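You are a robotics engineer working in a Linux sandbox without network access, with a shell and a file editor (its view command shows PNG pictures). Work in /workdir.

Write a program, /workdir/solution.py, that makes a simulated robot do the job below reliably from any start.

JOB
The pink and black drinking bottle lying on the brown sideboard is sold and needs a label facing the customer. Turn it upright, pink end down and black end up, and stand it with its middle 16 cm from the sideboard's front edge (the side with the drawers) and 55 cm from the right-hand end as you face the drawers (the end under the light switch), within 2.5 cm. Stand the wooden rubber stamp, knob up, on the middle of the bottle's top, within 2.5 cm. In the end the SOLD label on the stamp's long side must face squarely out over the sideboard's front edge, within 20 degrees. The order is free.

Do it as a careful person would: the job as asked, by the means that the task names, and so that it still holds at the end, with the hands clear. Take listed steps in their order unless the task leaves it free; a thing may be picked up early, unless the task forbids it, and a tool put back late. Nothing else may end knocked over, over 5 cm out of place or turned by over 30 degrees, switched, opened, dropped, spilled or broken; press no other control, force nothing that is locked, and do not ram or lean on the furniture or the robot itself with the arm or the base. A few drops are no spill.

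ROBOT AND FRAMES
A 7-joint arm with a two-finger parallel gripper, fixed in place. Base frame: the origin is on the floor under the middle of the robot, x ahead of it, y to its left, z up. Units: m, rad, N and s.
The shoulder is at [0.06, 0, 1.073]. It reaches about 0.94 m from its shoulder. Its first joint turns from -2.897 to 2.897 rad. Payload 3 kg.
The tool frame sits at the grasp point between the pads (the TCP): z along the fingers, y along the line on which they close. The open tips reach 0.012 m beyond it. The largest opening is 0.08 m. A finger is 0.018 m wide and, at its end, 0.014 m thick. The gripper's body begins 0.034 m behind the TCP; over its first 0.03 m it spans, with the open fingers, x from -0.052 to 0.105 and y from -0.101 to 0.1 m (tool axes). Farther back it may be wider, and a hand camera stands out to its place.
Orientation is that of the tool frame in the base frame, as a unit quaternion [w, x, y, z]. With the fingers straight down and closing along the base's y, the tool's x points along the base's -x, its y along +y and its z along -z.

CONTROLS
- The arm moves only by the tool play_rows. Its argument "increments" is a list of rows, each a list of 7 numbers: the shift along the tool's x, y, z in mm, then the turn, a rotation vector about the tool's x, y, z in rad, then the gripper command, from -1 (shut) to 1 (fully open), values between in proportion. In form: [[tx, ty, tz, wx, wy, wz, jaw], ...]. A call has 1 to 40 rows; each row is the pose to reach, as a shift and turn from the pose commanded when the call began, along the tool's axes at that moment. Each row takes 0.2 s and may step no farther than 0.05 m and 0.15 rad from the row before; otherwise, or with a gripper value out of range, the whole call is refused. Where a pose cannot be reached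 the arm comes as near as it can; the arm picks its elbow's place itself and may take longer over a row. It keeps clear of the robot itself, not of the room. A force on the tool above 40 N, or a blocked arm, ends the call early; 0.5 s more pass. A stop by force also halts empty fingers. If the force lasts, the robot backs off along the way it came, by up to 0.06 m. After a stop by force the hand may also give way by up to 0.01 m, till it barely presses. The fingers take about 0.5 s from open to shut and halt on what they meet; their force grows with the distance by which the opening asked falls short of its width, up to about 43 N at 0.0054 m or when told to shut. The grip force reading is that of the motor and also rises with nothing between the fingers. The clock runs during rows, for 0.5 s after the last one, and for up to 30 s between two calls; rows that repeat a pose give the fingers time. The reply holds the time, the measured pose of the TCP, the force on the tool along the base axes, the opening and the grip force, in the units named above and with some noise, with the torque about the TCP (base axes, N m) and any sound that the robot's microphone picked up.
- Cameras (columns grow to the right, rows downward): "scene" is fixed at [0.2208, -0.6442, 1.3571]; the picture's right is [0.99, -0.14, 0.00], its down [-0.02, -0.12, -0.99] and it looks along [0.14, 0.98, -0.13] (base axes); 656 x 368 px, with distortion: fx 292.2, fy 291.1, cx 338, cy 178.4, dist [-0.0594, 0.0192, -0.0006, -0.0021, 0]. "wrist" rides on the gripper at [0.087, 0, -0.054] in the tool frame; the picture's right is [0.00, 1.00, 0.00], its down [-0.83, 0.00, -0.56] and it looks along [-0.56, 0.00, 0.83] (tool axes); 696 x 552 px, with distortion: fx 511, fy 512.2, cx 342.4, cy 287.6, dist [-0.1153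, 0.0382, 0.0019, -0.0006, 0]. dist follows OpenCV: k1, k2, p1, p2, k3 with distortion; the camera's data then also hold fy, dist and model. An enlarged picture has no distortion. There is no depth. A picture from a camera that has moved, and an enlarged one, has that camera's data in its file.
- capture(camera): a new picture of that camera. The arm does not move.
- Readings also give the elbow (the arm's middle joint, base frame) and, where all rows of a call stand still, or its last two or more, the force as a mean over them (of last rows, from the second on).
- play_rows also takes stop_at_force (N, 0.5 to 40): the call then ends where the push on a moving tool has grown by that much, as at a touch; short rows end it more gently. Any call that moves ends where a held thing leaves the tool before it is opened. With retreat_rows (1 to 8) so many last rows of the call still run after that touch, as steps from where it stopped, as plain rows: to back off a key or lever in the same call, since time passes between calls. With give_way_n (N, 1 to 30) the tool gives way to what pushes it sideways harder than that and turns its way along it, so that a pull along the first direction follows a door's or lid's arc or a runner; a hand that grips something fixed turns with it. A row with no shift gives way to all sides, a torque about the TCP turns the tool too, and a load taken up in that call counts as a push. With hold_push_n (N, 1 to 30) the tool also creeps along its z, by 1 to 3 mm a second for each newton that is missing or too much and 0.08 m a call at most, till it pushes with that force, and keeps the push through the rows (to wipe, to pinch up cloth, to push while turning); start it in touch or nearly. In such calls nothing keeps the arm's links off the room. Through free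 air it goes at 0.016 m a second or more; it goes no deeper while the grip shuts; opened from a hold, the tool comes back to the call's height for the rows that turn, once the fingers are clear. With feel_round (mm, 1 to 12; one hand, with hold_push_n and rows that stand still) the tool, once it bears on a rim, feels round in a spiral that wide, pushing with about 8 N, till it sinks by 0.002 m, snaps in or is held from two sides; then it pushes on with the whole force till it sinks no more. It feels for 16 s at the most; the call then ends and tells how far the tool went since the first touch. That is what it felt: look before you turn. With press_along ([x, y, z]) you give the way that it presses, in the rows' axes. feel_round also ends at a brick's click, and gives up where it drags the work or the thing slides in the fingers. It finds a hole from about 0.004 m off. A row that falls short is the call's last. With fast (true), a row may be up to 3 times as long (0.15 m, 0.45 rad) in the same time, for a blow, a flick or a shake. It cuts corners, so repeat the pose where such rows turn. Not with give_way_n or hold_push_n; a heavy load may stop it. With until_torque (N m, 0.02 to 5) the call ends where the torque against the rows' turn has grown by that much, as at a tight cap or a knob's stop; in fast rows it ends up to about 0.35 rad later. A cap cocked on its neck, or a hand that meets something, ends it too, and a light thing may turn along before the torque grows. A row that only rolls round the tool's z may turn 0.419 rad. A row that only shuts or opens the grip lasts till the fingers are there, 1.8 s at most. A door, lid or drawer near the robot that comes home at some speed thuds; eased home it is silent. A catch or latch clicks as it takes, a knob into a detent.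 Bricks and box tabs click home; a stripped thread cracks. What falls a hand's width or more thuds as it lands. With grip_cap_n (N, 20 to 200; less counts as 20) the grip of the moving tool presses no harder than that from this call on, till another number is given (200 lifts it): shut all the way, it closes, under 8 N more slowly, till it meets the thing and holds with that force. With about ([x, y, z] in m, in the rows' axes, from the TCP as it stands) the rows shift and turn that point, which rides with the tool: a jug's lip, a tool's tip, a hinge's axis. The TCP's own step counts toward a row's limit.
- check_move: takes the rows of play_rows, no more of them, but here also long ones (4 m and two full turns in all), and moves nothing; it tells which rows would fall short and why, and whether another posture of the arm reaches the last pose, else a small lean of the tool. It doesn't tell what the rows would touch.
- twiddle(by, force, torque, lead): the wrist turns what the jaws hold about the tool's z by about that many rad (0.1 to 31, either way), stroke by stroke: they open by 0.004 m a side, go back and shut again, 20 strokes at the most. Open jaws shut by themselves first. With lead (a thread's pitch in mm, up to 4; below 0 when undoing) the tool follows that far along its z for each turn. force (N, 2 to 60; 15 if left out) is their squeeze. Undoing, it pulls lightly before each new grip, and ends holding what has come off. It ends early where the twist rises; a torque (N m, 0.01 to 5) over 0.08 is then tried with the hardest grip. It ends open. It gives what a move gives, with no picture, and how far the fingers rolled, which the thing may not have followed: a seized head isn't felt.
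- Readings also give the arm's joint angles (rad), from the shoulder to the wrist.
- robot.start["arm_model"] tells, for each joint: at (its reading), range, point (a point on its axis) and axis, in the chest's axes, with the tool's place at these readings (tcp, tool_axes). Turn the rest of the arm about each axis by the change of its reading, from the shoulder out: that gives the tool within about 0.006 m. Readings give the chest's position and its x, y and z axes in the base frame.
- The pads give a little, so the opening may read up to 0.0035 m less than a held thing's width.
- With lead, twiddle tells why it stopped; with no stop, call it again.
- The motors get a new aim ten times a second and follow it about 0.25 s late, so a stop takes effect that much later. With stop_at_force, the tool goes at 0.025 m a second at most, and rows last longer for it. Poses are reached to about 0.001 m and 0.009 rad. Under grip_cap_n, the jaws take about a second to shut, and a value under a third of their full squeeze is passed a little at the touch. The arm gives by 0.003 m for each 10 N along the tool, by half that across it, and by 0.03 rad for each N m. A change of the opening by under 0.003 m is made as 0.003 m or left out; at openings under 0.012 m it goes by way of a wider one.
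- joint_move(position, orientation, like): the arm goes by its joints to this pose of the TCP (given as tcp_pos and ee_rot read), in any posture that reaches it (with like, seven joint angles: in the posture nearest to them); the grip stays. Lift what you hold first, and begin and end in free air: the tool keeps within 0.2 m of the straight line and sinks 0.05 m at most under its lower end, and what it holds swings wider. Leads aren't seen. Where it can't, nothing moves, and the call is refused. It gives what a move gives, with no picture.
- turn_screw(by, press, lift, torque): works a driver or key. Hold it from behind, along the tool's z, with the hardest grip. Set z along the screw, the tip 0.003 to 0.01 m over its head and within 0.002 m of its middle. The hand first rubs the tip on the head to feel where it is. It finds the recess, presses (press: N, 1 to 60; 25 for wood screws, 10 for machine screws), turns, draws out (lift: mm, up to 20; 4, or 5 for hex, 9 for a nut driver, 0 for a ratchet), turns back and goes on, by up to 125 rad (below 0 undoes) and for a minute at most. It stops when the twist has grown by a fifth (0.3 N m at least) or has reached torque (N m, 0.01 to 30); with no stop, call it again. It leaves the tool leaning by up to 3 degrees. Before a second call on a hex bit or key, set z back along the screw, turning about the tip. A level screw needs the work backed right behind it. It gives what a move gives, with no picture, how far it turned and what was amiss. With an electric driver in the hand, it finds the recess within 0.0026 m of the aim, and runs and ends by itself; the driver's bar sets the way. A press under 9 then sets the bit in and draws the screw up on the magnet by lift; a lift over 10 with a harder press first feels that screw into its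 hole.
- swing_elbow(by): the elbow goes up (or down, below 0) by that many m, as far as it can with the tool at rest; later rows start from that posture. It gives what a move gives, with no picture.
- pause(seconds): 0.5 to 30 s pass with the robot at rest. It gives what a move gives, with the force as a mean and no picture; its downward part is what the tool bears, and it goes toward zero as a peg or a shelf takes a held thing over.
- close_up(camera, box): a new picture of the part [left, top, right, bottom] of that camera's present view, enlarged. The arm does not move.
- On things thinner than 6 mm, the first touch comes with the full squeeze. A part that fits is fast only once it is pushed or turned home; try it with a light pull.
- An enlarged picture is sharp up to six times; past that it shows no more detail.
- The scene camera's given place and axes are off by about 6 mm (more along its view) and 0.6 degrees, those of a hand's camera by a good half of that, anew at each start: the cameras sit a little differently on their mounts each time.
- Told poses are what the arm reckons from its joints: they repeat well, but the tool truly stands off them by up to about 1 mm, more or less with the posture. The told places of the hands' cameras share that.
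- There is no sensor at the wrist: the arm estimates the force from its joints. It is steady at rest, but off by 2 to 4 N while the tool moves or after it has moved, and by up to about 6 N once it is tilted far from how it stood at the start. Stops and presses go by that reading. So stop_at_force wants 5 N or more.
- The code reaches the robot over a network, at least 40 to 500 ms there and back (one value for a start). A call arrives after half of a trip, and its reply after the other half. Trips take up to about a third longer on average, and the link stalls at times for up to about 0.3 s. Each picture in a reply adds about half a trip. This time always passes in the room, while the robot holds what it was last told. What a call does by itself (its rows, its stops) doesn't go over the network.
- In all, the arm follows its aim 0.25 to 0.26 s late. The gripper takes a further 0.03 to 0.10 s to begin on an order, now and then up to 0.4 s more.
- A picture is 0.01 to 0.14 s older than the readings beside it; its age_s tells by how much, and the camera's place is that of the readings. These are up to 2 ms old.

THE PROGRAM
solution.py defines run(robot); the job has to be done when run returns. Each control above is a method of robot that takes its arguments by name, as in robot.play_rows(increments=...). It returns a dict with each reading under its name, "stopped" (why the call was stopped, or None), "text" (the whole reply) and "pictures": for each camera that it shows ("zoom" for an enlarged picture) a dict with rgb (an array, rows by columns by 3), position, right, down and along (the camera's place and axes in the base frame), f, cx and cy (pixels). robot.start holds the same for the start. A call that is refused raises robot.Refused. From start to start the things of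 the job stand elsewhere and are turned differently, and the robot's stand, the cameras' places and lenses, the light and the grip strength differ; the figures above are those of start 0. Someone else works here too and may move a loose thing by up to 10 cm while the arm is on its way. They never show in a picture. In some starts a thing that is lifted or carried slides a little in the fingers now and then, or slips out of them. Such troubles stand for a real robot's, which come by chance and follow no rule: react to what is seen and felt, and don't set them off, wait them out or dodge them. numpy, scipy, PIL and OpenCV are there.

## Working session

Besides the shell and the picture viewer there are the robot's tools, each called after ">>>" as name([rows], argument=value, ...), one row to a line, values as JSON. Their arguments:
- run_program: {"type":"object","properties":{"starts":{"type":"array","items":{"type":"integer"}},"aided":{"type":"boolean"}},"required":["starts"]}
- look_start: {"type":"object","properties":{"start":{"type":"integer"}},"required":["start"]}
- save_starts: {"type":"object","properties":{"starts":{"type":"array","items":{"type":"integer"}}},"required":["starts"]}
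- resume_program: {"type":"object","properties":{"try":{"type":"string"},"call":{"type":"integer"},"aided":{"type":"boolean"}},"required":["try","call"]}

Start 0 reads:
time: 0.0
tcp_pos: [0.4844, 0.0273, 1.0746]
ee_rot: [0.001, 0.0, 1.0, 0.0]
force: [0.0, 0.0, 0.0]
torque: [0.0, 0.0, 0.0]
grip_width: 0.08
grip_force: 0.1
joint angles: [0.059, -0.372, 0.005, 2.454, 0.002, 1.059, 0.063]
elbow: [0.022, -0.0021, 1.3969]
chest position: [0.0003, -0.0001, 1.073]
chest axes: [[1.0, 0.0, 0.0], [0.0, 1.0, 0.0], [0.0, 0.0, 1.0]]
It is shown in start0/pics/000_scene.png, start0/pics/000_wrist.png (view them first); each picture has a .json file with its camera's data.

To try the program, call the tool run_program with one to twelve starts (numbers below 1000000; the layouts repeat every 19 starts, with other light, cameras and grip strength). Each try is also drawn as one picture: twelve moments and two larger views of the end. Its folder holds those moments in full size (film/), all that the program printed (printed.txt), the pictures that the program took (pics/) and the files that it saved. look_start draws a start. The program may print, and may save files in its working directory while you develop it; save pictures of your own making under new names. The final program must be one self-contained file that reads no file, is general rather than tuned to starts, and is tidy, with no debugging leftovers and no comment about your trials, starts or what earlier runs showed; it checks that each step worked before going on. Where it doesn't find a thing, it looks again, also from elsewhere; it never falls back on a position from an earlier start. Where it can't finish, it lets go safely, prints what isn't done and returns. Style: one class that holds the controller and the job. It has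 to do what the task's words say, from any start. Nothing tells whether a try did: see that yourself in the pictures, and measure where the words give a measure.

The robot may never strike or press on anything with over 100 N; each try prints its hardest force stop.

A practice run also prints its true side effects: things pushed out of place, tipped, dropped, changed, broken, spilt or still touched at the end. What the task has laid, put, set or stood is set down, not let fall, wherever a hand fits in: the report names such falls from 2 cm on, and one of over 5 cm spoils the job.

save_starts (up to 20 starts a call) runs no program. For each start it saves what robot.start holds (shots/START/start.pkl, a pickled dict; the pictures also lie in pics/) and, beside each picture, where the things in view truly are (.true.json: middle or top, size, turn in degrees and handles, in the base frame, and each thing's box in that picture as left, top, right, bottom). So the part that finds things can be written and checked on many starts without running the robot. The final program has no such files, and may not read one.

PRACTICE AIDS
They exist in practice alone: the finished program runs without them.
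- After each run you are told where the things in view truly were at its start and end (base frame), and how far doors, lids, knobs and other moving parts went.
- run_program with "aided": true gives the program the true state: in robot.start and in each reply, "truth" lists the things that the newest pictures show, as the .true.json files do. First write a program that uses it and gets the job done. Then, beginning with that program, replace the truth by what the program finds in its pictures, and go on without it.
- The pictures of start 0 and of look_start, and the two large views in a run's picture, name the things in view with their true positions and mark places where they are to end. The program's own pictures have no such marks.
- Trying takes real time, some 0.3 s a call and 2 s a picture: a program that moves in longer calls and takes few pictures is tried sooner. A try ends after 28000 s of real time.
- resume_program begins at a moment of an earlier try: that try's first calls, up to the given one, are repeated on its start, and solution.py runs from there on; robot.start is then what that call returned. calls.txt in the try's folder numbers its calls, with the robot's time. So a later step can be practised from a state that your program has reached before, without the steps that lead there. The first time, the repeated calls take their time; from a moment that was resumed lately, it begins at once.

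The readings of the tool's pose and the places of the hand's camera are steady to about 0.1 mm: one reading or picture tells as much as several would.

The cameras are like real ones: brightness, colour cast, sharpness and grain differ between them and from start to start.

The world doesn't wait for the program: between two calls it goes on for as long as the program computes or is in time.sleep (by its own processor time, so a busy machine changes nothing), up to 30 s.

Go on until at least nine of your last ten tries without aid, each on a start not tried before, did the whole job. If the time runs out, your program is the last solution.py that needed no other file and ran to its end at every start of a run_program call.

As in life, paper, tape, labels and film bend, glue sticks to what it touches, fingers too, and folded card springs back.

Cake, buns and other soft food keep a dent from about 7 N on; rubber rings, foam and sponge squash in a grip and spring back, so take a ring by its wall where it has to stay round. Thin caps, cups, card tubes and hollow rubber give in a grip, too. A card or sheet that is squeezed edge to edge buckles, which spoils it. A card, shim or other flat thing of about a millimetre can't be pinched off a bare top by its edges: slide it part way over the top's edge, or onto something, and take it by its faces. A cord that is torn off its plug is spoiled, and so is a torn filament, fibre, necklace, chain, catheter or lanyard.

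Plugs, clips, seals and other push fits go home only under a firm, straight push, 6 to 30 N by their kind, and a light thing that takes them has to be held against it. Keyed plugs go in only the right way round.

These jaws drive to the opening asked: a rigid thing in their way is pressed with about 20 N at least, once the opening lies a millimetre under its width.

```bash
cd /workdir && ls -laR . | head -50 && cat start0/pics/*.json && nproc && python3 -c "import cv2, scipy, numpy; print(cv2.__version__, scipy.__version__, numpy.__version__)"
```

```text
.:
total 16
drwxr-xr-x  4 agent agent 4096 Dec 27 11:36 .
drwxr-xr-x 22 root  root  4096 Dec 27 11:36 ..
drwxr-xr-x  2 agent agent 4096 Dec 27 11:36 pics
drwxr-xr-x  3 agent agent 4096 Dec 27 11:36 start0

./pics:
total 8
drwxr-xr-x 2 agent agent 4096 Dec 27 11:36 .
drwxr-xr-x 4 agent agent 4096 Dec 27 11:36 ..

./start0:
total 12
drwxr-xr-x 3 agent agent 4096 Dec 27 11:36 .
drwxr-xr-x 4 agent agent 4096 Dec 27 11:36 ..
drwxr-xr-x 2 agent agent 4096 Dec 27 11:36 pics

./start0/pics:
total 916
drwxr-xr-x 2 agent agent   4096 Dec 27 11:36 .
drwxr-xr-x 3 agent agent   4096 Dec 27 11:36 ..
-rw-r--r-- 1 agent agent    278 Jan  1  1970 000_scene.json
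-rw-r--r-- 1 agent agent 362638 Jan  1  1970 000_scene.png
-rw-r--r-- 1 agent agent    274 Jan  1  1970 000_wrist.json
-rw-r--r-- 1 agent agent 555717 Jan  1  1970 000_wrist.png
{"position": [0.2208, -0.6442, 1.3571], "right": [0.9901, -0.1401, 0.0], "down": [-0.0176, -0.1241, -0.9921], "along": [0.139, 0.9823, -0.1253], "f": 292.2, "cx": 338.0, "cy": 178.4, "fy": 291.1, "dist": [-0.0594, 0.0192, -0.0006, -0.0021, 0], "model": "radial", "age_s": 0.123}{"position": [0.3982, 0.0279, 1.1278], "right": [0.0011, 1.0, 0.0007], "down": [0.8262, -0.0013, 0.5633], "along": [0.5633, -0.0001, -0.8262], "f": 511.0, "cx": 342.4, "cy": 287.6, "fy": 512.2, "dist": [-0.1153, 0.0382, 0.0019, -0.0006, 0], "model": "radial", "age_s": 0.11}2
4.12.0 1.16.1 2.3.5
```

View /workdir/start0/pics/000_scene.png

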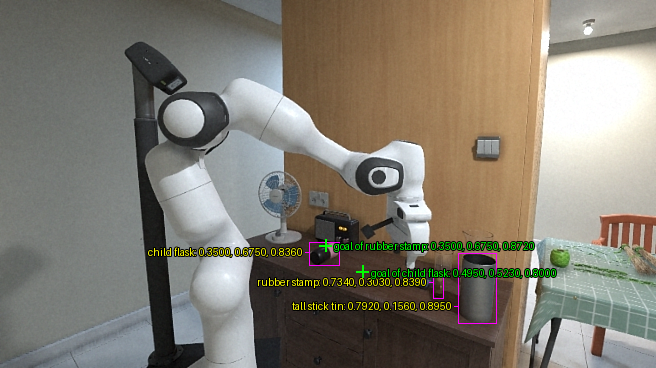

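View /workdir/start0/pics/000_wrist.png

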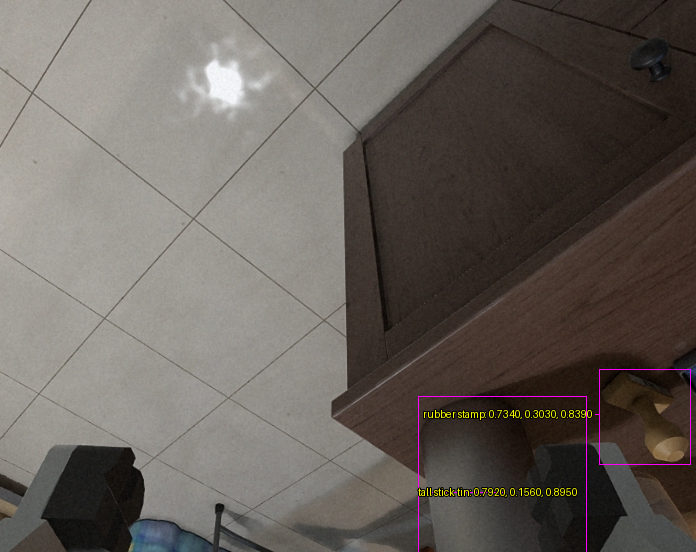

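>>> save_starts(starts=[0,1,2,3,4,5,6,7,8,9,10,11,12,13,14,15,16,17,18])

```text
shots/0: start.pkl, pics/000_scene.true.json, pics/000_wrist.true.json
shots/1: start.pkl, pics/000_scene.true.json, pics/000_wrist.true.json
shots/2: start.pkl, pics/000_scene.true.json, pics/000_wrist.true.json
shots/3: start.pkl, pics/000_scene.true.json, pics/000_wrist.true.json
shots/4: start.pkl, pics/000_scene.true.json, pics/000_wrist.true.json
shots/5: start.pkl, pics/000_scene.true.json, pics/000_wrist.true.json
shots/6: start.pkl, pics/000_scene.true.json, pics/000_wrist.true.json
shots/7: start.pkl, pics/000_scene.true.json, pics/000_wrist.true.json
shots/8: start.pkl, pics/000_scene.true.json, pics/000_wrist.true.json
shots/9: start.pkl, pics/000_scene.true.json, pics/000_wrist.true.json
shots/10: start.pkl, pics/000_scene.true.json, pics/000_wrist.true.json
shots/11: start.pkl, pics/000_scene.true.json, pics/000_wrist.true.json
shots/12: start.pkl, pics/000_scene.true.json, pics/000_wrist.true.json
shots/13: start.pkl, pics/000_scene.true.json, pics/000_wrist.true.json
shots/14: start.pkl, pics/000_scene.true.json, pics/000_wrist.true.json
shots/15: start.pkl, pics/000_scene.true.json, pics/000_wrist.true.json
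shots/16: start.pkl, pics/000_scene.true.json, pics/000_wrist.true.json
shots/17: start.pkl, pics/000_scene.true.json, pics/000_wrist.true.json
shots/18: start.pkl, pics/000_scene.true.json, pics/000_wrist.true.json
```

>>> look_start(start=1)

```text
time: 0.0
tcp_pos: [0.3861, 0.1389, 1.1267]
ee_rot: [0.0, 0.0, 1.0, 0.0]
force: [0.0, 0.0, 0.0]
torque: [0.0, 0.0, 0.0]
grip_width: 0.08
grip_force: 0.0
joint angles: [0.361, -0.646, 0.033, 2.532, 0.023, 1.255, 0.382]
elbow: [-0.057, -0.0411, 1.375]
chest position: [0.0, 0.0, 1.073]
chest axes: [[1.0, 0.0, 0.0], [0.0, 1.0, 0.0], [0.0, 0.0, 1.0]]
pictures: runs/002_start1/pics/000_scene.png, runs/002_start1/pics/000_wrist.png
```

```bash
cd /workdir && cat shots/0/pics/000_scene.true.json; echo; cat shots/0/pics/000_wrist.true.json; echo; python3 -c "
import pickle,json
d=pickle.load(open('shots/0/start.pkl','rb'))
for k,v in d.items():
    if k=='pictures':
        for c,p in v.items(): print(c,{a:(b if a!='rgb' else b.shape) for a,b in p.items()})
    else: print(k,v)
for i in range(19):
    d=pickle.load(open(f'shots/{i}/start.pkl','rb'))
    print(i,d['tcp_pos'],d['chest position'] if 'chest position' in d else '', d['pictures']['scene']['position'],d['pictures']['scene']['along'])
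    t=json.load(open(f'shots/{i}/pics/000_scene.true.json'))
    print('   ',t)
"
```

```text
{"time_s": 0.0, "things": [{"name": "child flask", "centre": [0.35, 0.675, 0.836], "size": [0.072, 0.072, 0.15], "yaw": 135.0, "tilt": 90, "foot_top_z": [0.794, 0.877], "box": [309, 242, 339, 265]}, {"name": "sideboard top", "top": [0.457, 0.641, 0.8], "size": [1.26, 0.428], "yaw": -45.0}, {"name": "rubber stamp", "centre": [0.734, 0.303, 0.839], "size": [0.062, 0.032, 0.078], "yaw": -115.0, "tilt": 0, "foot_top_z": [0.8, 0.878], "handles": [[0.734, 0.303, 0.861]], "box": [433, 272, 443, 298]}, {"name": "tall stick tin", "centre": [0.792, 0.156, 0.895], "size": [0.1, 0.1, 0.19], "yaw": 135.0, "tilt": 0, "foot_top_z": [0.8, 0.99], "box": [458, 253, 496, 323]}]}
{"time_s": 0.0, "things": [{"name": "child flask", "centre": [0.35, 0.675, 0.836], "size": [0.072, 0.072, 0.15], "yaw": 135.0, "tilt": 90, "foot_top_z": [0.794, 0.877]}, {"name": "sideboard top", "top": [0.457, 0.641, 0.8], "size": [1.26, 0.428], "yaw": -45.0}, {"name": "rubber stamp", "centre": [0.734, 0.303, 0.839], "size": [0.062, 0.032, 0.078], "yaw": -115.0, "tilt": 0, "foot_top_z": [0.8, 0.878], "handles": [[0.734, 0.303, 0.861]], "box": [599, 369, 690, 464]}, {"name": "tall stick tin", "centre": [0.792, 0.156, 0.895], "size": [0.1, 0.1, 0.19], "yaw": 135.0, "tilt": 0, "foot_top_z": [0.8, 0.99], "box": [418, 396, 586, 590]}]}
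stopped None
text time: 0.0
tcp_pos: [0.4844, 0.0273, 1.0746]
ee_rot: [0.001, 0.0, 1.0, 0.0]
force: [0.0, 0.0, 0.0]
torque: [0.0, 0.0, 0.0]
grip_width: 0.08
grip_force: 0.1
joint angles: [0.059, -0.372, 0.005, 2.454, 0.002, 1.059, 0.063]
elbow: [0.022, -0.0021, 1.3969]
chest position: [0.0003, -0.0001, 1.073]
chest axes: [[1.0, 0.0, 0.0], [0.0, 1.0, 0.0], [0.0, 0.0, 1.0]]
time 0.0
tcp_pos [0.4844, 0.0273, 1.0746]
ee_rot [0.001, 0.0, 1.0, 0.0]
force [0.0, 0.0, 0.0]
torque [0.0, 0.0, 0.0]
grip_width 0.08
grip_force 0.1
joint angles [0.059, -0.372, 0.005, 2.454, 0.002, 1.059, 0.063]
elbow [0.022, -0.0021, 1.3969]
chest position [0.0003, -0.0001, 1.073]
chest axes [[1.0, 0.0, 0.0], [0.0, 1.0, 0.0], [0.0, 0.0, 1.0]]
scene {'position': array([ 0.2208, -0.6442,  1.3571]), 'right': array([ 0.9901, -0.1401,  0.    ]), 'down': array([-0.0176, -0.1241, -0.9921]), 'along': array([ 0.139 ,  0.9823, -0.1253]), 'f': 292.2, 'cx': 338.0, 'cy': 178.4, 'fy': 291.1, 'dist': array([-0.0594,  0.0192, -0.0006, -0.0021,  0.    ]), 'model': 'radial', 'age_s': 0.123, 'rgb': (368, 656, 3)}
wrist {'position': array([0.3982, 0.0279, 1.1278]), 'right': array([1.1e-03, 1.0e+00, 7.0e-04]), 'down': array([ 0.8262, -0.0013,  0.5633]), 'along': array([ 5.633e-01, -1.000e-04, -8.262e-01]), 'f': 511.0, 'cx': 342.4, 'cy': 287.6, 'fy': 512.2, 'dist': array([-0.1153,  0.0382,  0.0019, -0.0006,  0.    ]), 'model': 'radial', 'age_s': 0.11, 'rgb': (552, 696, 3)}
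arm_model {'at': [0.05934, -0.37263, 0.00471, 2.45428, 0.00192, 1.05854, 0.06318], 'range': [[-2.86234, 2.86234], [-1.72788, 1.72788], [-2.86234, 2.86234], [0.10472, 3.03687], [-2.86234, 2.86234], [-0.57596, 3.12414], [-3.64774, 2.07694]], 'point': [[0.06, 0.0, 0.0], [0.06, 0.0, 0.0], [-0.0548, -0.0068, 0.2943], [0.0218, -0.0019, 0.3243], [0.3964, 0.0219, 0.2086], [0.3964, 0.0219, 0.2086], [0.4844, 0.0274, 0.1017]], 'axis': [[0.0, 0.0, 1.0], [-0.0594, 0.9982, 0.0], [-0.3634, -0.0216, 0.9314], [-0.0638, 0.998, -0.0017], [0.8706, 0.0548, -0.4889], [-0.0629, 0.998, 0.0], [0.0014, 0.0001, -1.0]], 'slides': [False, False, False, False, False, False, False], 'tcp': [0.4845, 0.0274, 0.0017], 'tool_axes': [[-1.0, 0.0003, -0.0014], [0.0003, 1.0, 0.0001], [0.0014, 0.0001, -1.0]]}
0 [0.4844, 0.0273, 1.0746] [0.0003, -0.0001, 1.073] [ 0.2208 -0.6442  1.3571] [ 0.139   0.9823 -0.1253]
    {'time_s': 0.0, 'things': [{'name': 'child flask', 'centre': [0.35, 0.675, 0.836], 'size': [0.072, 0.072, 0.15], 'yaw': 135.0, 'tilt': 90, 'foot_top_z': [0.794, 0.877], 'box': [309, 242, 339, 265]}, {'name': 'sideboard top', 'top': [0.457, 0.641, 0.8], 'size': [1.26, 0.428], 'yaw': -45.0}, {'name': 'rubber stamp', 'centre': [0.734, 0.303, 0.839], 'size': [0.062, 0.032, 0.078], 'yaw': -115.0, 'tilt': 0, 'foot_top_z': [0.8, 0.878], 'handles': [[0.734, 0.303, 0.861]], 'box': [433, 272, 443, 298]}, {'name': 'tall stick tin', 'centre': [0.792, 0.156, 0.895], 'size': [0.1, 0.1, 0.19], 'yaw': 135.0, 'tilt': 0, 'foot_top_z': [0.8, 0.99], 'box': [458, 253, 496, 323]}]}
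1 [0.3861, 0.1389, 1.1267] [0.0, 0.0, 1.073] [0.0529 0.5023 1.5134] [ 0.5088  0.3904 -0.7673]
    {'time_s': 0.0, 'things': [{'name': 'child flask', 'centre': [0.244, 0.711, 0.836], 'size': [0.072, 0.072, 0.15], 'yaw': 135.0, 'tilt': 90, 'foot_top_z': [0.794, 0.877], 'box': [308, 223, 335, 273]}, {'name': 'sideboard top', 'top': [0.351, 0.676, 0.8], 'size': [1.26, 0.428], 'yaw': -45.0}, {'name': 'rubber stamp', 'centre': [0.568, 0.245, 0.839], 'size': [0.062, 0.032, 0.078], 'yaw': -115.0, 'tilt': 0, 'foot_top_z': [0.8, 0.878], 'handles': [[0.568, 0.245, 0.861]], 'box': [479, 243, 507, 266]}, {'name': 'tall stick tin', 'centre': [0.686, 0.191, 0.895], 'size': [0.1, 0.1, 0.19], 'yaw': 135.0, 'tilt': 0, 'foot_top_z': [0.8, 0.99], 'box': [498, 197, 574, 253]}]}
2 [-0.0672, 0.4759, 1.0882] [-0.0, 0.0, 1.073] [0.3976 0.6484 1.5127] [-0.4073 -0.2698 -0.8725]
    {'time_s': 0.0, 'things': [{'name': 'child flask', 'centre': [0.385, 0.711, 0.836], 'size': [0.072, 0.072, 0.15], 'yaw': 135.0, 'tilt': 90, 'foot_top_z': [0.794, 0.877], 'box': [340, 293, 383, 371]}, {'name': 'sideboard top', 'top': [0.492, 0.676, 0.8], 'size': [1.26, 0.428], 'yaw': -45.0}, {'name': 'rubber stamp', 'centre': [0.569, 0.481, 0.839], 'size': [0.062, 0.032, 0.078], 'yaw': -115.0, 'tilt': 0, 'foot_top_z': [0.8, 0.878], 'handles': [[0.569, 0.481, 0.861]], 'box': [219, 325, 247, 358]}]}
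3 [-0.0752, 0.4793, 1.0761] [-0.0, -0.0001, 1.073] [0.2207 0.6478 1.5125] [ 0.1208 -0.3737 -0.9197]
    {'time_s': 0.0, 'things': [{'name': 'child flask', 'centre': [0.279, 0.675, 0.836], 'size': [0.072, 0.072, 0.15], 'yaw': 135.0, 'tilt': 90, 'foot_top_z': [0.794, 0.877], 'box': [277, 267, 345, 321]}, {'name': 'sideboard top', 'top': [0.386, 0.641, 0.8], 'size': [1.26, 0.428], 'yaw': -45.0}, {'name': 'rubber stamp', 'centre': [0.551, 0.466, 0.839], 'size': [0.062, 0.032, 0.078], 'yaw': -115.0, 'tilt': 0, 'foot_top_z': [0.8, 0.878], 'handles': [[0.551, 0.466, 0.861]], 'box': [237, 173, 261, 197]}]}
4 [0.0343, 0.5527, 1.1184] [0.0002, 0.0001, 1.0729] [ 0.3965 -0.6463  1.515 ] [-0.6027  0.634  -0.4845]
    {'time_s': 0.0, 'things': [{'name': 'child flask', 'centre': [0.315, 0.711, 0.836], 'size': [0.072, 0.072, 0.15], 'yaw': 135.0, 'tilt': 90, 'foot_top_z': [0.794, 0.877], 'box': [489, 188, 523, 202]}, {'name': 'sideboard top', 'top': [0.421, 0.676, 0.8], 'size': [1.26, 0.428], 'yaw': -45.0}, {'name': 'rubber stamp', 'centre': [0.617, 0.3, 0.839], 'size': [0.062, 0.032, 0.078], 'yaw': -115.0, 'tilt': 0, 'foot_top_z': [0.8, 0.878], 'handles': [[0.617, 0.3, 0.861]], 'box': [563, 265, 588, 288]}]}
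5 [0.3841, 0.1509, 1.0942] [0.0001, 0.0001, 1.0729] [0.222  0.4989 1.5125] [ 0.3391 -0.1832 -0.9227]
    {'time_s': 0.0, 'things': [{'name': 'child flask', 'centre': [0.315, 0.64, 0.836], 'size': [0.072, 0.072, 0.15], 'yaw': 135.0, 'tilt': 90, 'foot_top_z': [0.794, 0.877], 'box': [216, 277, 297, 333]}, {'name': 'sideboard top', 'top': [0.421, 0.605, 0.8], 'size': [1.26, 0.428], 'yaw': -45.0}, {'name': 'rubber stamp', 'centre': [0.515, 0.249, 0.839], 'size': [0.062, 0.032, 0.078], 'yaw': -115.0, 'tilt': 0, 'foot_top_z': [0.8, 0.878], 'handles': [[0.515, 0.249, 0.861]], 'box': [361, 132, 387, 156]}, {'name': 'tall stick tin', 'centre': [0.757, 0.12, 0.895], 'size': [0.1, 0.1, 0.19], 'yaw': 135.0, 'tilt': 0, 'foot_top_z': [0.8, 0.99], 'box': [351, -5, 398, 81]}]}
6 [0.4029, 0.079, 1.1398] [0.0001, -0.0001, 1.0732] [ 0.0485 -0.6446  1.5165] [-0.2617  0.9338 -0.2439]
    {'time_s': 0.0, 'things': [{'name': 'child flask', 'centre': [0.35, 0.746, 0.836], 'size': [0.072, 0.072, 0.15], 'yaw': 135.0, 'tilt': 90, 'foot_top_z': [0.794, 0.877], 'box': [436, 229, 460, 247]}, {'name': 'sideboard top', 'top': [0.457, 0.711, 0.8], 'size': [1.26, 0.428], 'yaw': -45.0}, {'name': 'rubber stamp', 'centre': [0.597, 0.563, 0.839], 'size': [0.062, 0.032, 0.078], 'yaw': -115.0, 'tilt': 0, 'foot_top_z': [0.8, 0.878], 'handles': [[0.597, 0.563, 0.861]], 'box': [501, 252, 511, 270]}]}
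7 [0.4011, 0.0643, 1.1519] [0.0, 0.0001, 1.0731] [0.222  0.4986 1.5125] [ 0.3309 -0.2381 -0.9132]
    {'time_s': 0.0, 'things': [{'name': 'child flask', 'centre': [0.315, 0.711, 0.836], 'size': [0.072, 0.072, 0.15], 'yaw': 135.0, 'tilt': 90, 'foot_top_z': [0.794, 0.877], 'box': [201, 296, 272, 340]}, {'name': 'sideboard top', 'top': [0.421, 0.676, 0.8], 'size': [1.26, 0.428], 'yaw': -45.0}, {'name': 'rubber stamp', 'centre': [0.688, 0.309, 0.839], 'size': [0.062, 0.032, 0.078], 'yaw': -115.0, 'tilt': 0, 'foot_top_z': [0.8, 0.878], 'handles': [[0.688, 0.309, 0.861]], 'box': [288, 113, 308, 135]}]}
8 [0.3344, 0.4368, 1.159] [0.0, -0.0, 1.0728] [ 0.0535 -0.6453  1.5177] [ 0.5976  0.8009 -0.0362]
    {'time_s': 0.0, 'things': [{'name': 'child flask', 'centre': [0.35, 0.746, 0.836], 'size': [0.072, 0.072, 0.15], 'yaw': 135.0, 'tilt': 90, 'foot_top_z': [0.794, 0.877], 'box': [204, 291, 232, 318]}, {'name': 'sideboard top', 'top': [0.457, 0.711, 0.8], 'size': [1.26, 0.428], 'yaw': -45.0}, {'name': 'rubber stamp', 'centre': [0.613, 0.325, 0.839], 'size': [0.062, 0.032, 0.078], 'yaw': -115.0, 'tilt': 0, 'foot_top_z': [0.8, 0.878], 'handles': [[0.613, 0.325, 0.861]], 'box': [302, 315, 310, 337]}]}
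9 [0.0753, 0.4962, 1.121] [-0.0, 0.0, 1.073] [0.3977 0.6487 1.5126] [-0.3843 -0.2203 -0.8965]
    {'time_s': 0.0, 'things': [{'name': 'child flask', 'centre': [0.279, 0.675, 0.836], 'size': [0.072, 0.072, 0.15], 'yaw': 135.0, 'tilt': 90, 'foot_top_z': [0.794, 0.877], 'box': [351, 233, 393, 297]}, {'name': 'sideboard top', 'top': [0.386, 0.641, 0.8], 'size': [1.26, 0.428], 'yaw': -45.0}, {'name': 'rubber stamp', 'centre': [0.663, 0.248, 0.839], 'size': [0.062, 0.032, 0.078], 'yaw': -115.0, 'tilt': 0, 'foot_top_z': [0.8, 0.878], 'handles': [[0.663, 0.248, 0.861]], 'box': [125, 295, 160, 325]}]}
10 [-0.0099, 0.4351, 1.1535] [-0.0, 0.0001, 1.0731] [ 0.2194 -0.6444  1.5163] [-0.1046  0.9562 -0.2733]
    {'time_s': 0.0, 'things': [{'name': 'child flask', 'centre': [0.279, 0.746, 0.836], 'size': [0.072, 0.072, 0.15], 'yaw': 135.0, 'tilt': 90, 'foot_top_z': [0.794, 0.877], 'box': [367, 227, 398, 248]}, {'name': 'sideboard top', 'top': [0.386, 0.711, 0.8], 'size': [1.26, 0.428], 'yaw': -45.0}, {'name': 'rubber stamp', 'centre': [0.496, 0.465, 0.839], 'size': [0.062, 0.032, 0.078], 'yaw': -115.0, 'tilt': 0, 'foot_top_z': [0.8, 0.878], 'handles': [[0.496, 0.465, 0.861]], 'box': [435, 262, 447, 286]}]}
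11 [0.2972, 0.4742, 1.0959] [-0.0, -0.0, 1.0731] [0.397  0.6493 1.5129] [-0.5069 -0.1223 -0.8533]
    {'time_s': 0.0, 'things': [{'name': 'child flask', 'centre': [0.279, 0.675, 0.836], 'size': [0.072, 0.072, 0.15], 'yaw': 135.0, 'tilt': 90, 'foot_top_z': [0.794, 0.877], 'box': [332, 239, 376, 293]}, {'name': 'sideboard top', 'top': [0.386, 0.641, 0.8], 'size': [1.26, 0.428], 'yaw': -45.0}, {'name': 'rubber stamp', 'centre': [0.466, 0.364, 0.839], 'size': [0.062, 0.032, 0.078], 'yaw': -115.0, 'tilt': 0, 'foot_top_z': [0.8, 0.878], 'handles': [[0.466, 0.364, 0.861]], 'box': [217, 294, 245, 318]}, {'name': 'radio tuning knob', 'centre': [0.396, 0.779, 0.856], 'handles': [[0.394, 0.778, 0.856]], 'moves': 'turns', 'axis': [0.71, 0.71, 0.0], 'pivot': [0.402, 0.785, 0.856], 'now': 0.0, 'shut_open': [0.0, 270.0], 'box': [378, 313, 390, 324]}, {'name': 'radio volume knob', 'centre': [0.362, 0.812, 0.856], 'handles': [[0.361, 0.811, 0.856]], 'moves': 'turns', 'axis': [0.71, 0.71, 0.0], 'pivot': [0.368, 0.818, 0.856], 'now': 0.0, 'shut_open': [0.0, 270.0], 'box': [392, 303, 404, 314]}, {'name': 'ink pad', 'centre': [0.643, 0.417, 0.808], 'size': [0.11, 0.144, 0.016], 'yaw': -45.0, 'tilt': 0, 'foot_top_z': [0.8, 0.816], 'box': [194, 346, 241, 371]}]}
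12 [-0.0354, 0.4142, 1.1734] [-0.0001, -0.0001, 1.0731] [ 0.4028 -0.6453  1.516 ] [ 0.4774  0.815  -0.3284]
    {'time_s': 0.0, 'things': [{'name': 'child flask', 'centre': [0.315, 0.64, 0.836], 'size': [0.072, 0.072, 0.15], 'yaw': 135.0, 'tilt': 90, 'foot_top_z': [0.794, 0.877], 'box': [183, 226, 214, 251]}, {'name': 'sideboard top', 'top': [0.421, 0.605, 0.8], 'size': [1.26, 0.428], 'yaw': -45.0}, {'name': 'rubber stamp', 'centre': [0.625, 0.491, 0.839], 'size': [0.062, 0.032, 0.078], 'yaw': -115.0, 'tilt': 0, 'foot_top_z': [0.8, 0.878], 'handles': [[0.625, 0.491, 0.861]], 'box': [263, 228, 271, 245]}]}
13 [0.3909, 0.1262, 1.094] [0.0001, 0.0002, 1.0729] [ 0.0517 -0.4957  1.3543] [ 0.2878  0.7354 -0.6135]
    {'time_s': 0.0, 'things': [{'name': 'child flask', 'centre': [0.279, 0.746, 0.836], 'size': [0.072, 0.072, 0.15], 'yaw': 135.0, 'tilt': 90, 'foot_top_z': [0.794, 0.877], 'box': [265, 84, 296, 112]}, {'name': 'sideboard top', 'top': [0.386, 0.711, 0.8], 'size': [1.26, 0.428], 'yaw': -45.0}, {'name': 'rubber stamp', 'centre': [0.492, 0.434, 0.839], 'size': [0.062, 0.032, 0.078], 'yaw': -115.0, 'tilt': 0, 'foot_top_z': [0.8, 0.878], 'handles': [[0.492, 0.434, 0.861]], 'box': [355, 108, 365, 132]}, {'name': 'tall stick tin', 'centre': [0.721, 0.226, 0.895], 'size': [0.1, 0.1, 0.19], 'yaw': 135.0, 'tilt': 0, 'foot_top_z': [0.8, 0.99], 'box': [431, 85, 476, 153]}]}
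14 [0.1119, 0.3601, 1.0699] [-0.0001, 0.0001, 1.073] [ 0.3994 -0.4934  1.5107] [-0.0587  0.6807 -0.7302]
    {'time_s': 0.0, 'things': [{'name': 'child flask', 'centre': [0.315, 0.781, 0.836], 'size': [0.072, 0.072, 0.15], 'yaw': 135.0, 'tilt': 90, 'foot_top_z': [0.794, 0.877], 'box': [328, 86, 354, 106]}, {'name': 'sideboard top', 'top': [0.421, 0.747, 0.8], 'size': [1.26, 0.428], 'yaw': -45.0}, {'name': 'rubber stamp', 'centre': [0.698, 0.4, 0.839], 'size': [0.062, 0.032, 0.078], 'yaw': -115.0, 'tilt': 0, 'foot_top_z': [0.8, 0.878], 'handles': [[0.698, 0.4, 0.861]], 'box': [414, 133, 426, 153]}]}
15 [0.3735, 0.3061, 1.1566] [0.0001, 0.0, 1.0731] [ 0.0488 -0.6457  1.5141] [-0.2048  0.7356 -0.6457]
    {'time_s': 0.0, 'things': [{'name': 'child flask', 'centre': [0.385, 0.711, 0.836], 'size': [0.072, 0.072, 0.15], 'yaw': 135.0, 'tilt': 90, 'foot_top_z': [0.794, 0.877], 'box': [467, 118, 498, 138]}, {'name': 'sideboard top', 'top': [0.492, 0.676, 0.8], 'size': [1.26, 0.428], 'yaw': -45.0}, {'name': 'rubber stamp', 'centre': [0.537, 0.397, 0.839], 'size': [0.062, 0.032, 0.078], 'yaw': -115.0, 'tilt': 0, 'foot_top_z': [0.8, 0.878], 'handles': [[0.537, 0.397, 0.861]], 'box': [523, 161, 539, 183]}]}
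16 [0.395, 0.1124, 1.116] [0.0001, 0.0, 1.0728] [0.0533 0.6489 1.5131] [ 0.5655 -0.1842 -0.8039]
    {'time_s': 0.0, 'things': [{'name': 'child flask', 'centre': [0.315, 0.711, 0.836], 'size': [0.072, 0.072, 0.15], 'yaw': 135.0, 'tilt': 90, 'foot_top_z': [0.794, 0.877], 'box': [262, 238, 318, 282]}, {'name': 'sideboard top', 'top': [0.421, 0.676, 0.8], 'size': [1.26, 0.428], 'yaw': -45.0}, {'name': 'rubber stamp', 'centre': [0.564, 0.378, 0.839], 'size': [0.062, 0.032, 0.078], 'yaw': -115.0, 'tilt': 0, 'foot_top_z': [0.8, 0.878], 'handles': [[0.564, 0.378, 0.861]], 'box': [357, 155, 375, 174]}, {'name': 'tall stick tin', 'centre': [0.757, 0.191, 0.895], 'size': [0.1, 0.1, 0.19], 'yaw': 135.0, 'tilt': 0, 'foot_top_z': [0.8, 0.99], 'box': [378, 80, 411, 134]}]}
17 [0.3999, 0.1999, 1.1202] [-0.0001, -0.0001, 1.0731] [ 0.0489 -0.6456  1.5141] [-0.1749  0.749  -0.639 ]
    {'time_s': 0.0, 'things': [{'name': 'child flask', 'centre': [0.315, 0.711, 0.836], 'size': [0.072, 0.072, 0.15], 'yaw': 135.0, 'tilt': 90, 'foot_top_z': [0.794, 0.877], 'box': [428, 117, 455, 136]}, {'name': 'sideboard top', 'top': [0.421, 0.676, 0.8], 'size': [1.26, 0.428], 'yaw': -45.0}, {'name': 'rubber stamp', 'centre': [0.588, 0.334, 0.839], 'size': [0.062, 0.032, 0.078], 'yaw': -115.0, 'tilt': 0, 'foot_top_z': [0.8, 0.878], 'handles': [[0.588, 0.334, 0.861]], 'box': [506, 168, 522, 188]}, {'name': 'tall stick tin', 'centre': [0.757, 0.191, 0.895], 'size': [0.1, 0.1, 0.19], 'yaw': 135.0, 'tilt': 0, 'foot_top_z': [0.8, 0.99], 'box': [552, 167, 617, 224]}]}
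18 [0.3891, 0.2897, 1.0972] [0.0001, -0.0001, 1.0731] [ 0.0525 -0.4957  1.5149] [ 0.4257  0.7432 -0.5161]
    {'time_s': 0.0, 'things': [{'name': 'child flask', 'centre': [0.279, 0.675, 0.836], 'size': [0.072, 0.072, 0.15], 'yaw': 135.0, 'tilt': 90, 'foot_top_z': [0.794, 0.877], 'box': [232, 164, 261, 193]}, {'name': 'sideboard top', 'top': [0.386, 0.641, 0.8], 'size': [1.26, 0.428], 'yaw': -45.0}, {'name': 'rubber stamp', 'centre': [0.397, 0.356, 0.839], 'size': [0.062, 0.032, 0.078], 'yaw': -115.0, 'tilt': 0, 'foot_top_z': [0.8, 0.878], 'handles': [[0.397, 0.356, 0.861]], 'box': [299, 198, 308, 222]}, {'name': 'ink pad', 'centre': [0.643, 0.417, 0.808], 'size': [0.11, 0.144, 0.016], 'yaw': -45.0, 'tilt': 0, 'foot_top_z': [0.8, 0.816], 'box': [335, 179, 368, 203]}, {'name': 'tall stick tin', 'centre': [0.721, 0.156, 0.895], 'size': [0.1, 0.1, 0.19], 'yaw': 135.0, 'tilt': 0, 'foot_top_z': [0.8, 0.99], 'box': [394, 168, 429, 229]}]}
```

```bash
cd /workdir && mkdir -p tmp && python3 -c "
import pickle,cv2,numpy as np
for name,rng in (('a',range(0,9)),('b',range(9,19))):
    ims=[]
    for i in rng:
        d=pickle.load(open(f'shots/{i}/start.pkl','rb'))
        im=np.ascontiguousarray(d['pictures']['scene']['rgb'][:,:,::-1])
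        cv2.putText(im,str(i),(10,30),0,1,(0,255,255),2)
        ims.append(im)
    while len(ims)%3: ims.append(ims[0]*0)
    cv2.imwrite(f'tmp/scene_{name}.png',np.vstack([np.hstack(ims[j:j+3]) for j in range(0,len(ims),3)]))
ims=[]
for i in range(19):
    d=pickle.load(open(f'shots/{i}/start.pkl','rb'))
    im=np.ascontiguousarray(d['pictures']['wrist']['rgb'][:,:,::-1])
    im=cv2.resize(im,(400,317))
    cv2.putText(im,str(i),(10,30),0,1,(0,255,255),2)
    ims.append(im)
ims.append(ims[0]*0)
cv2.imwrite('tmp/wrist.png',np.vstack([np.hstack(ims[j:j+5]) for j in range(0,20,5)]))
"
```

```text
(no output)
```

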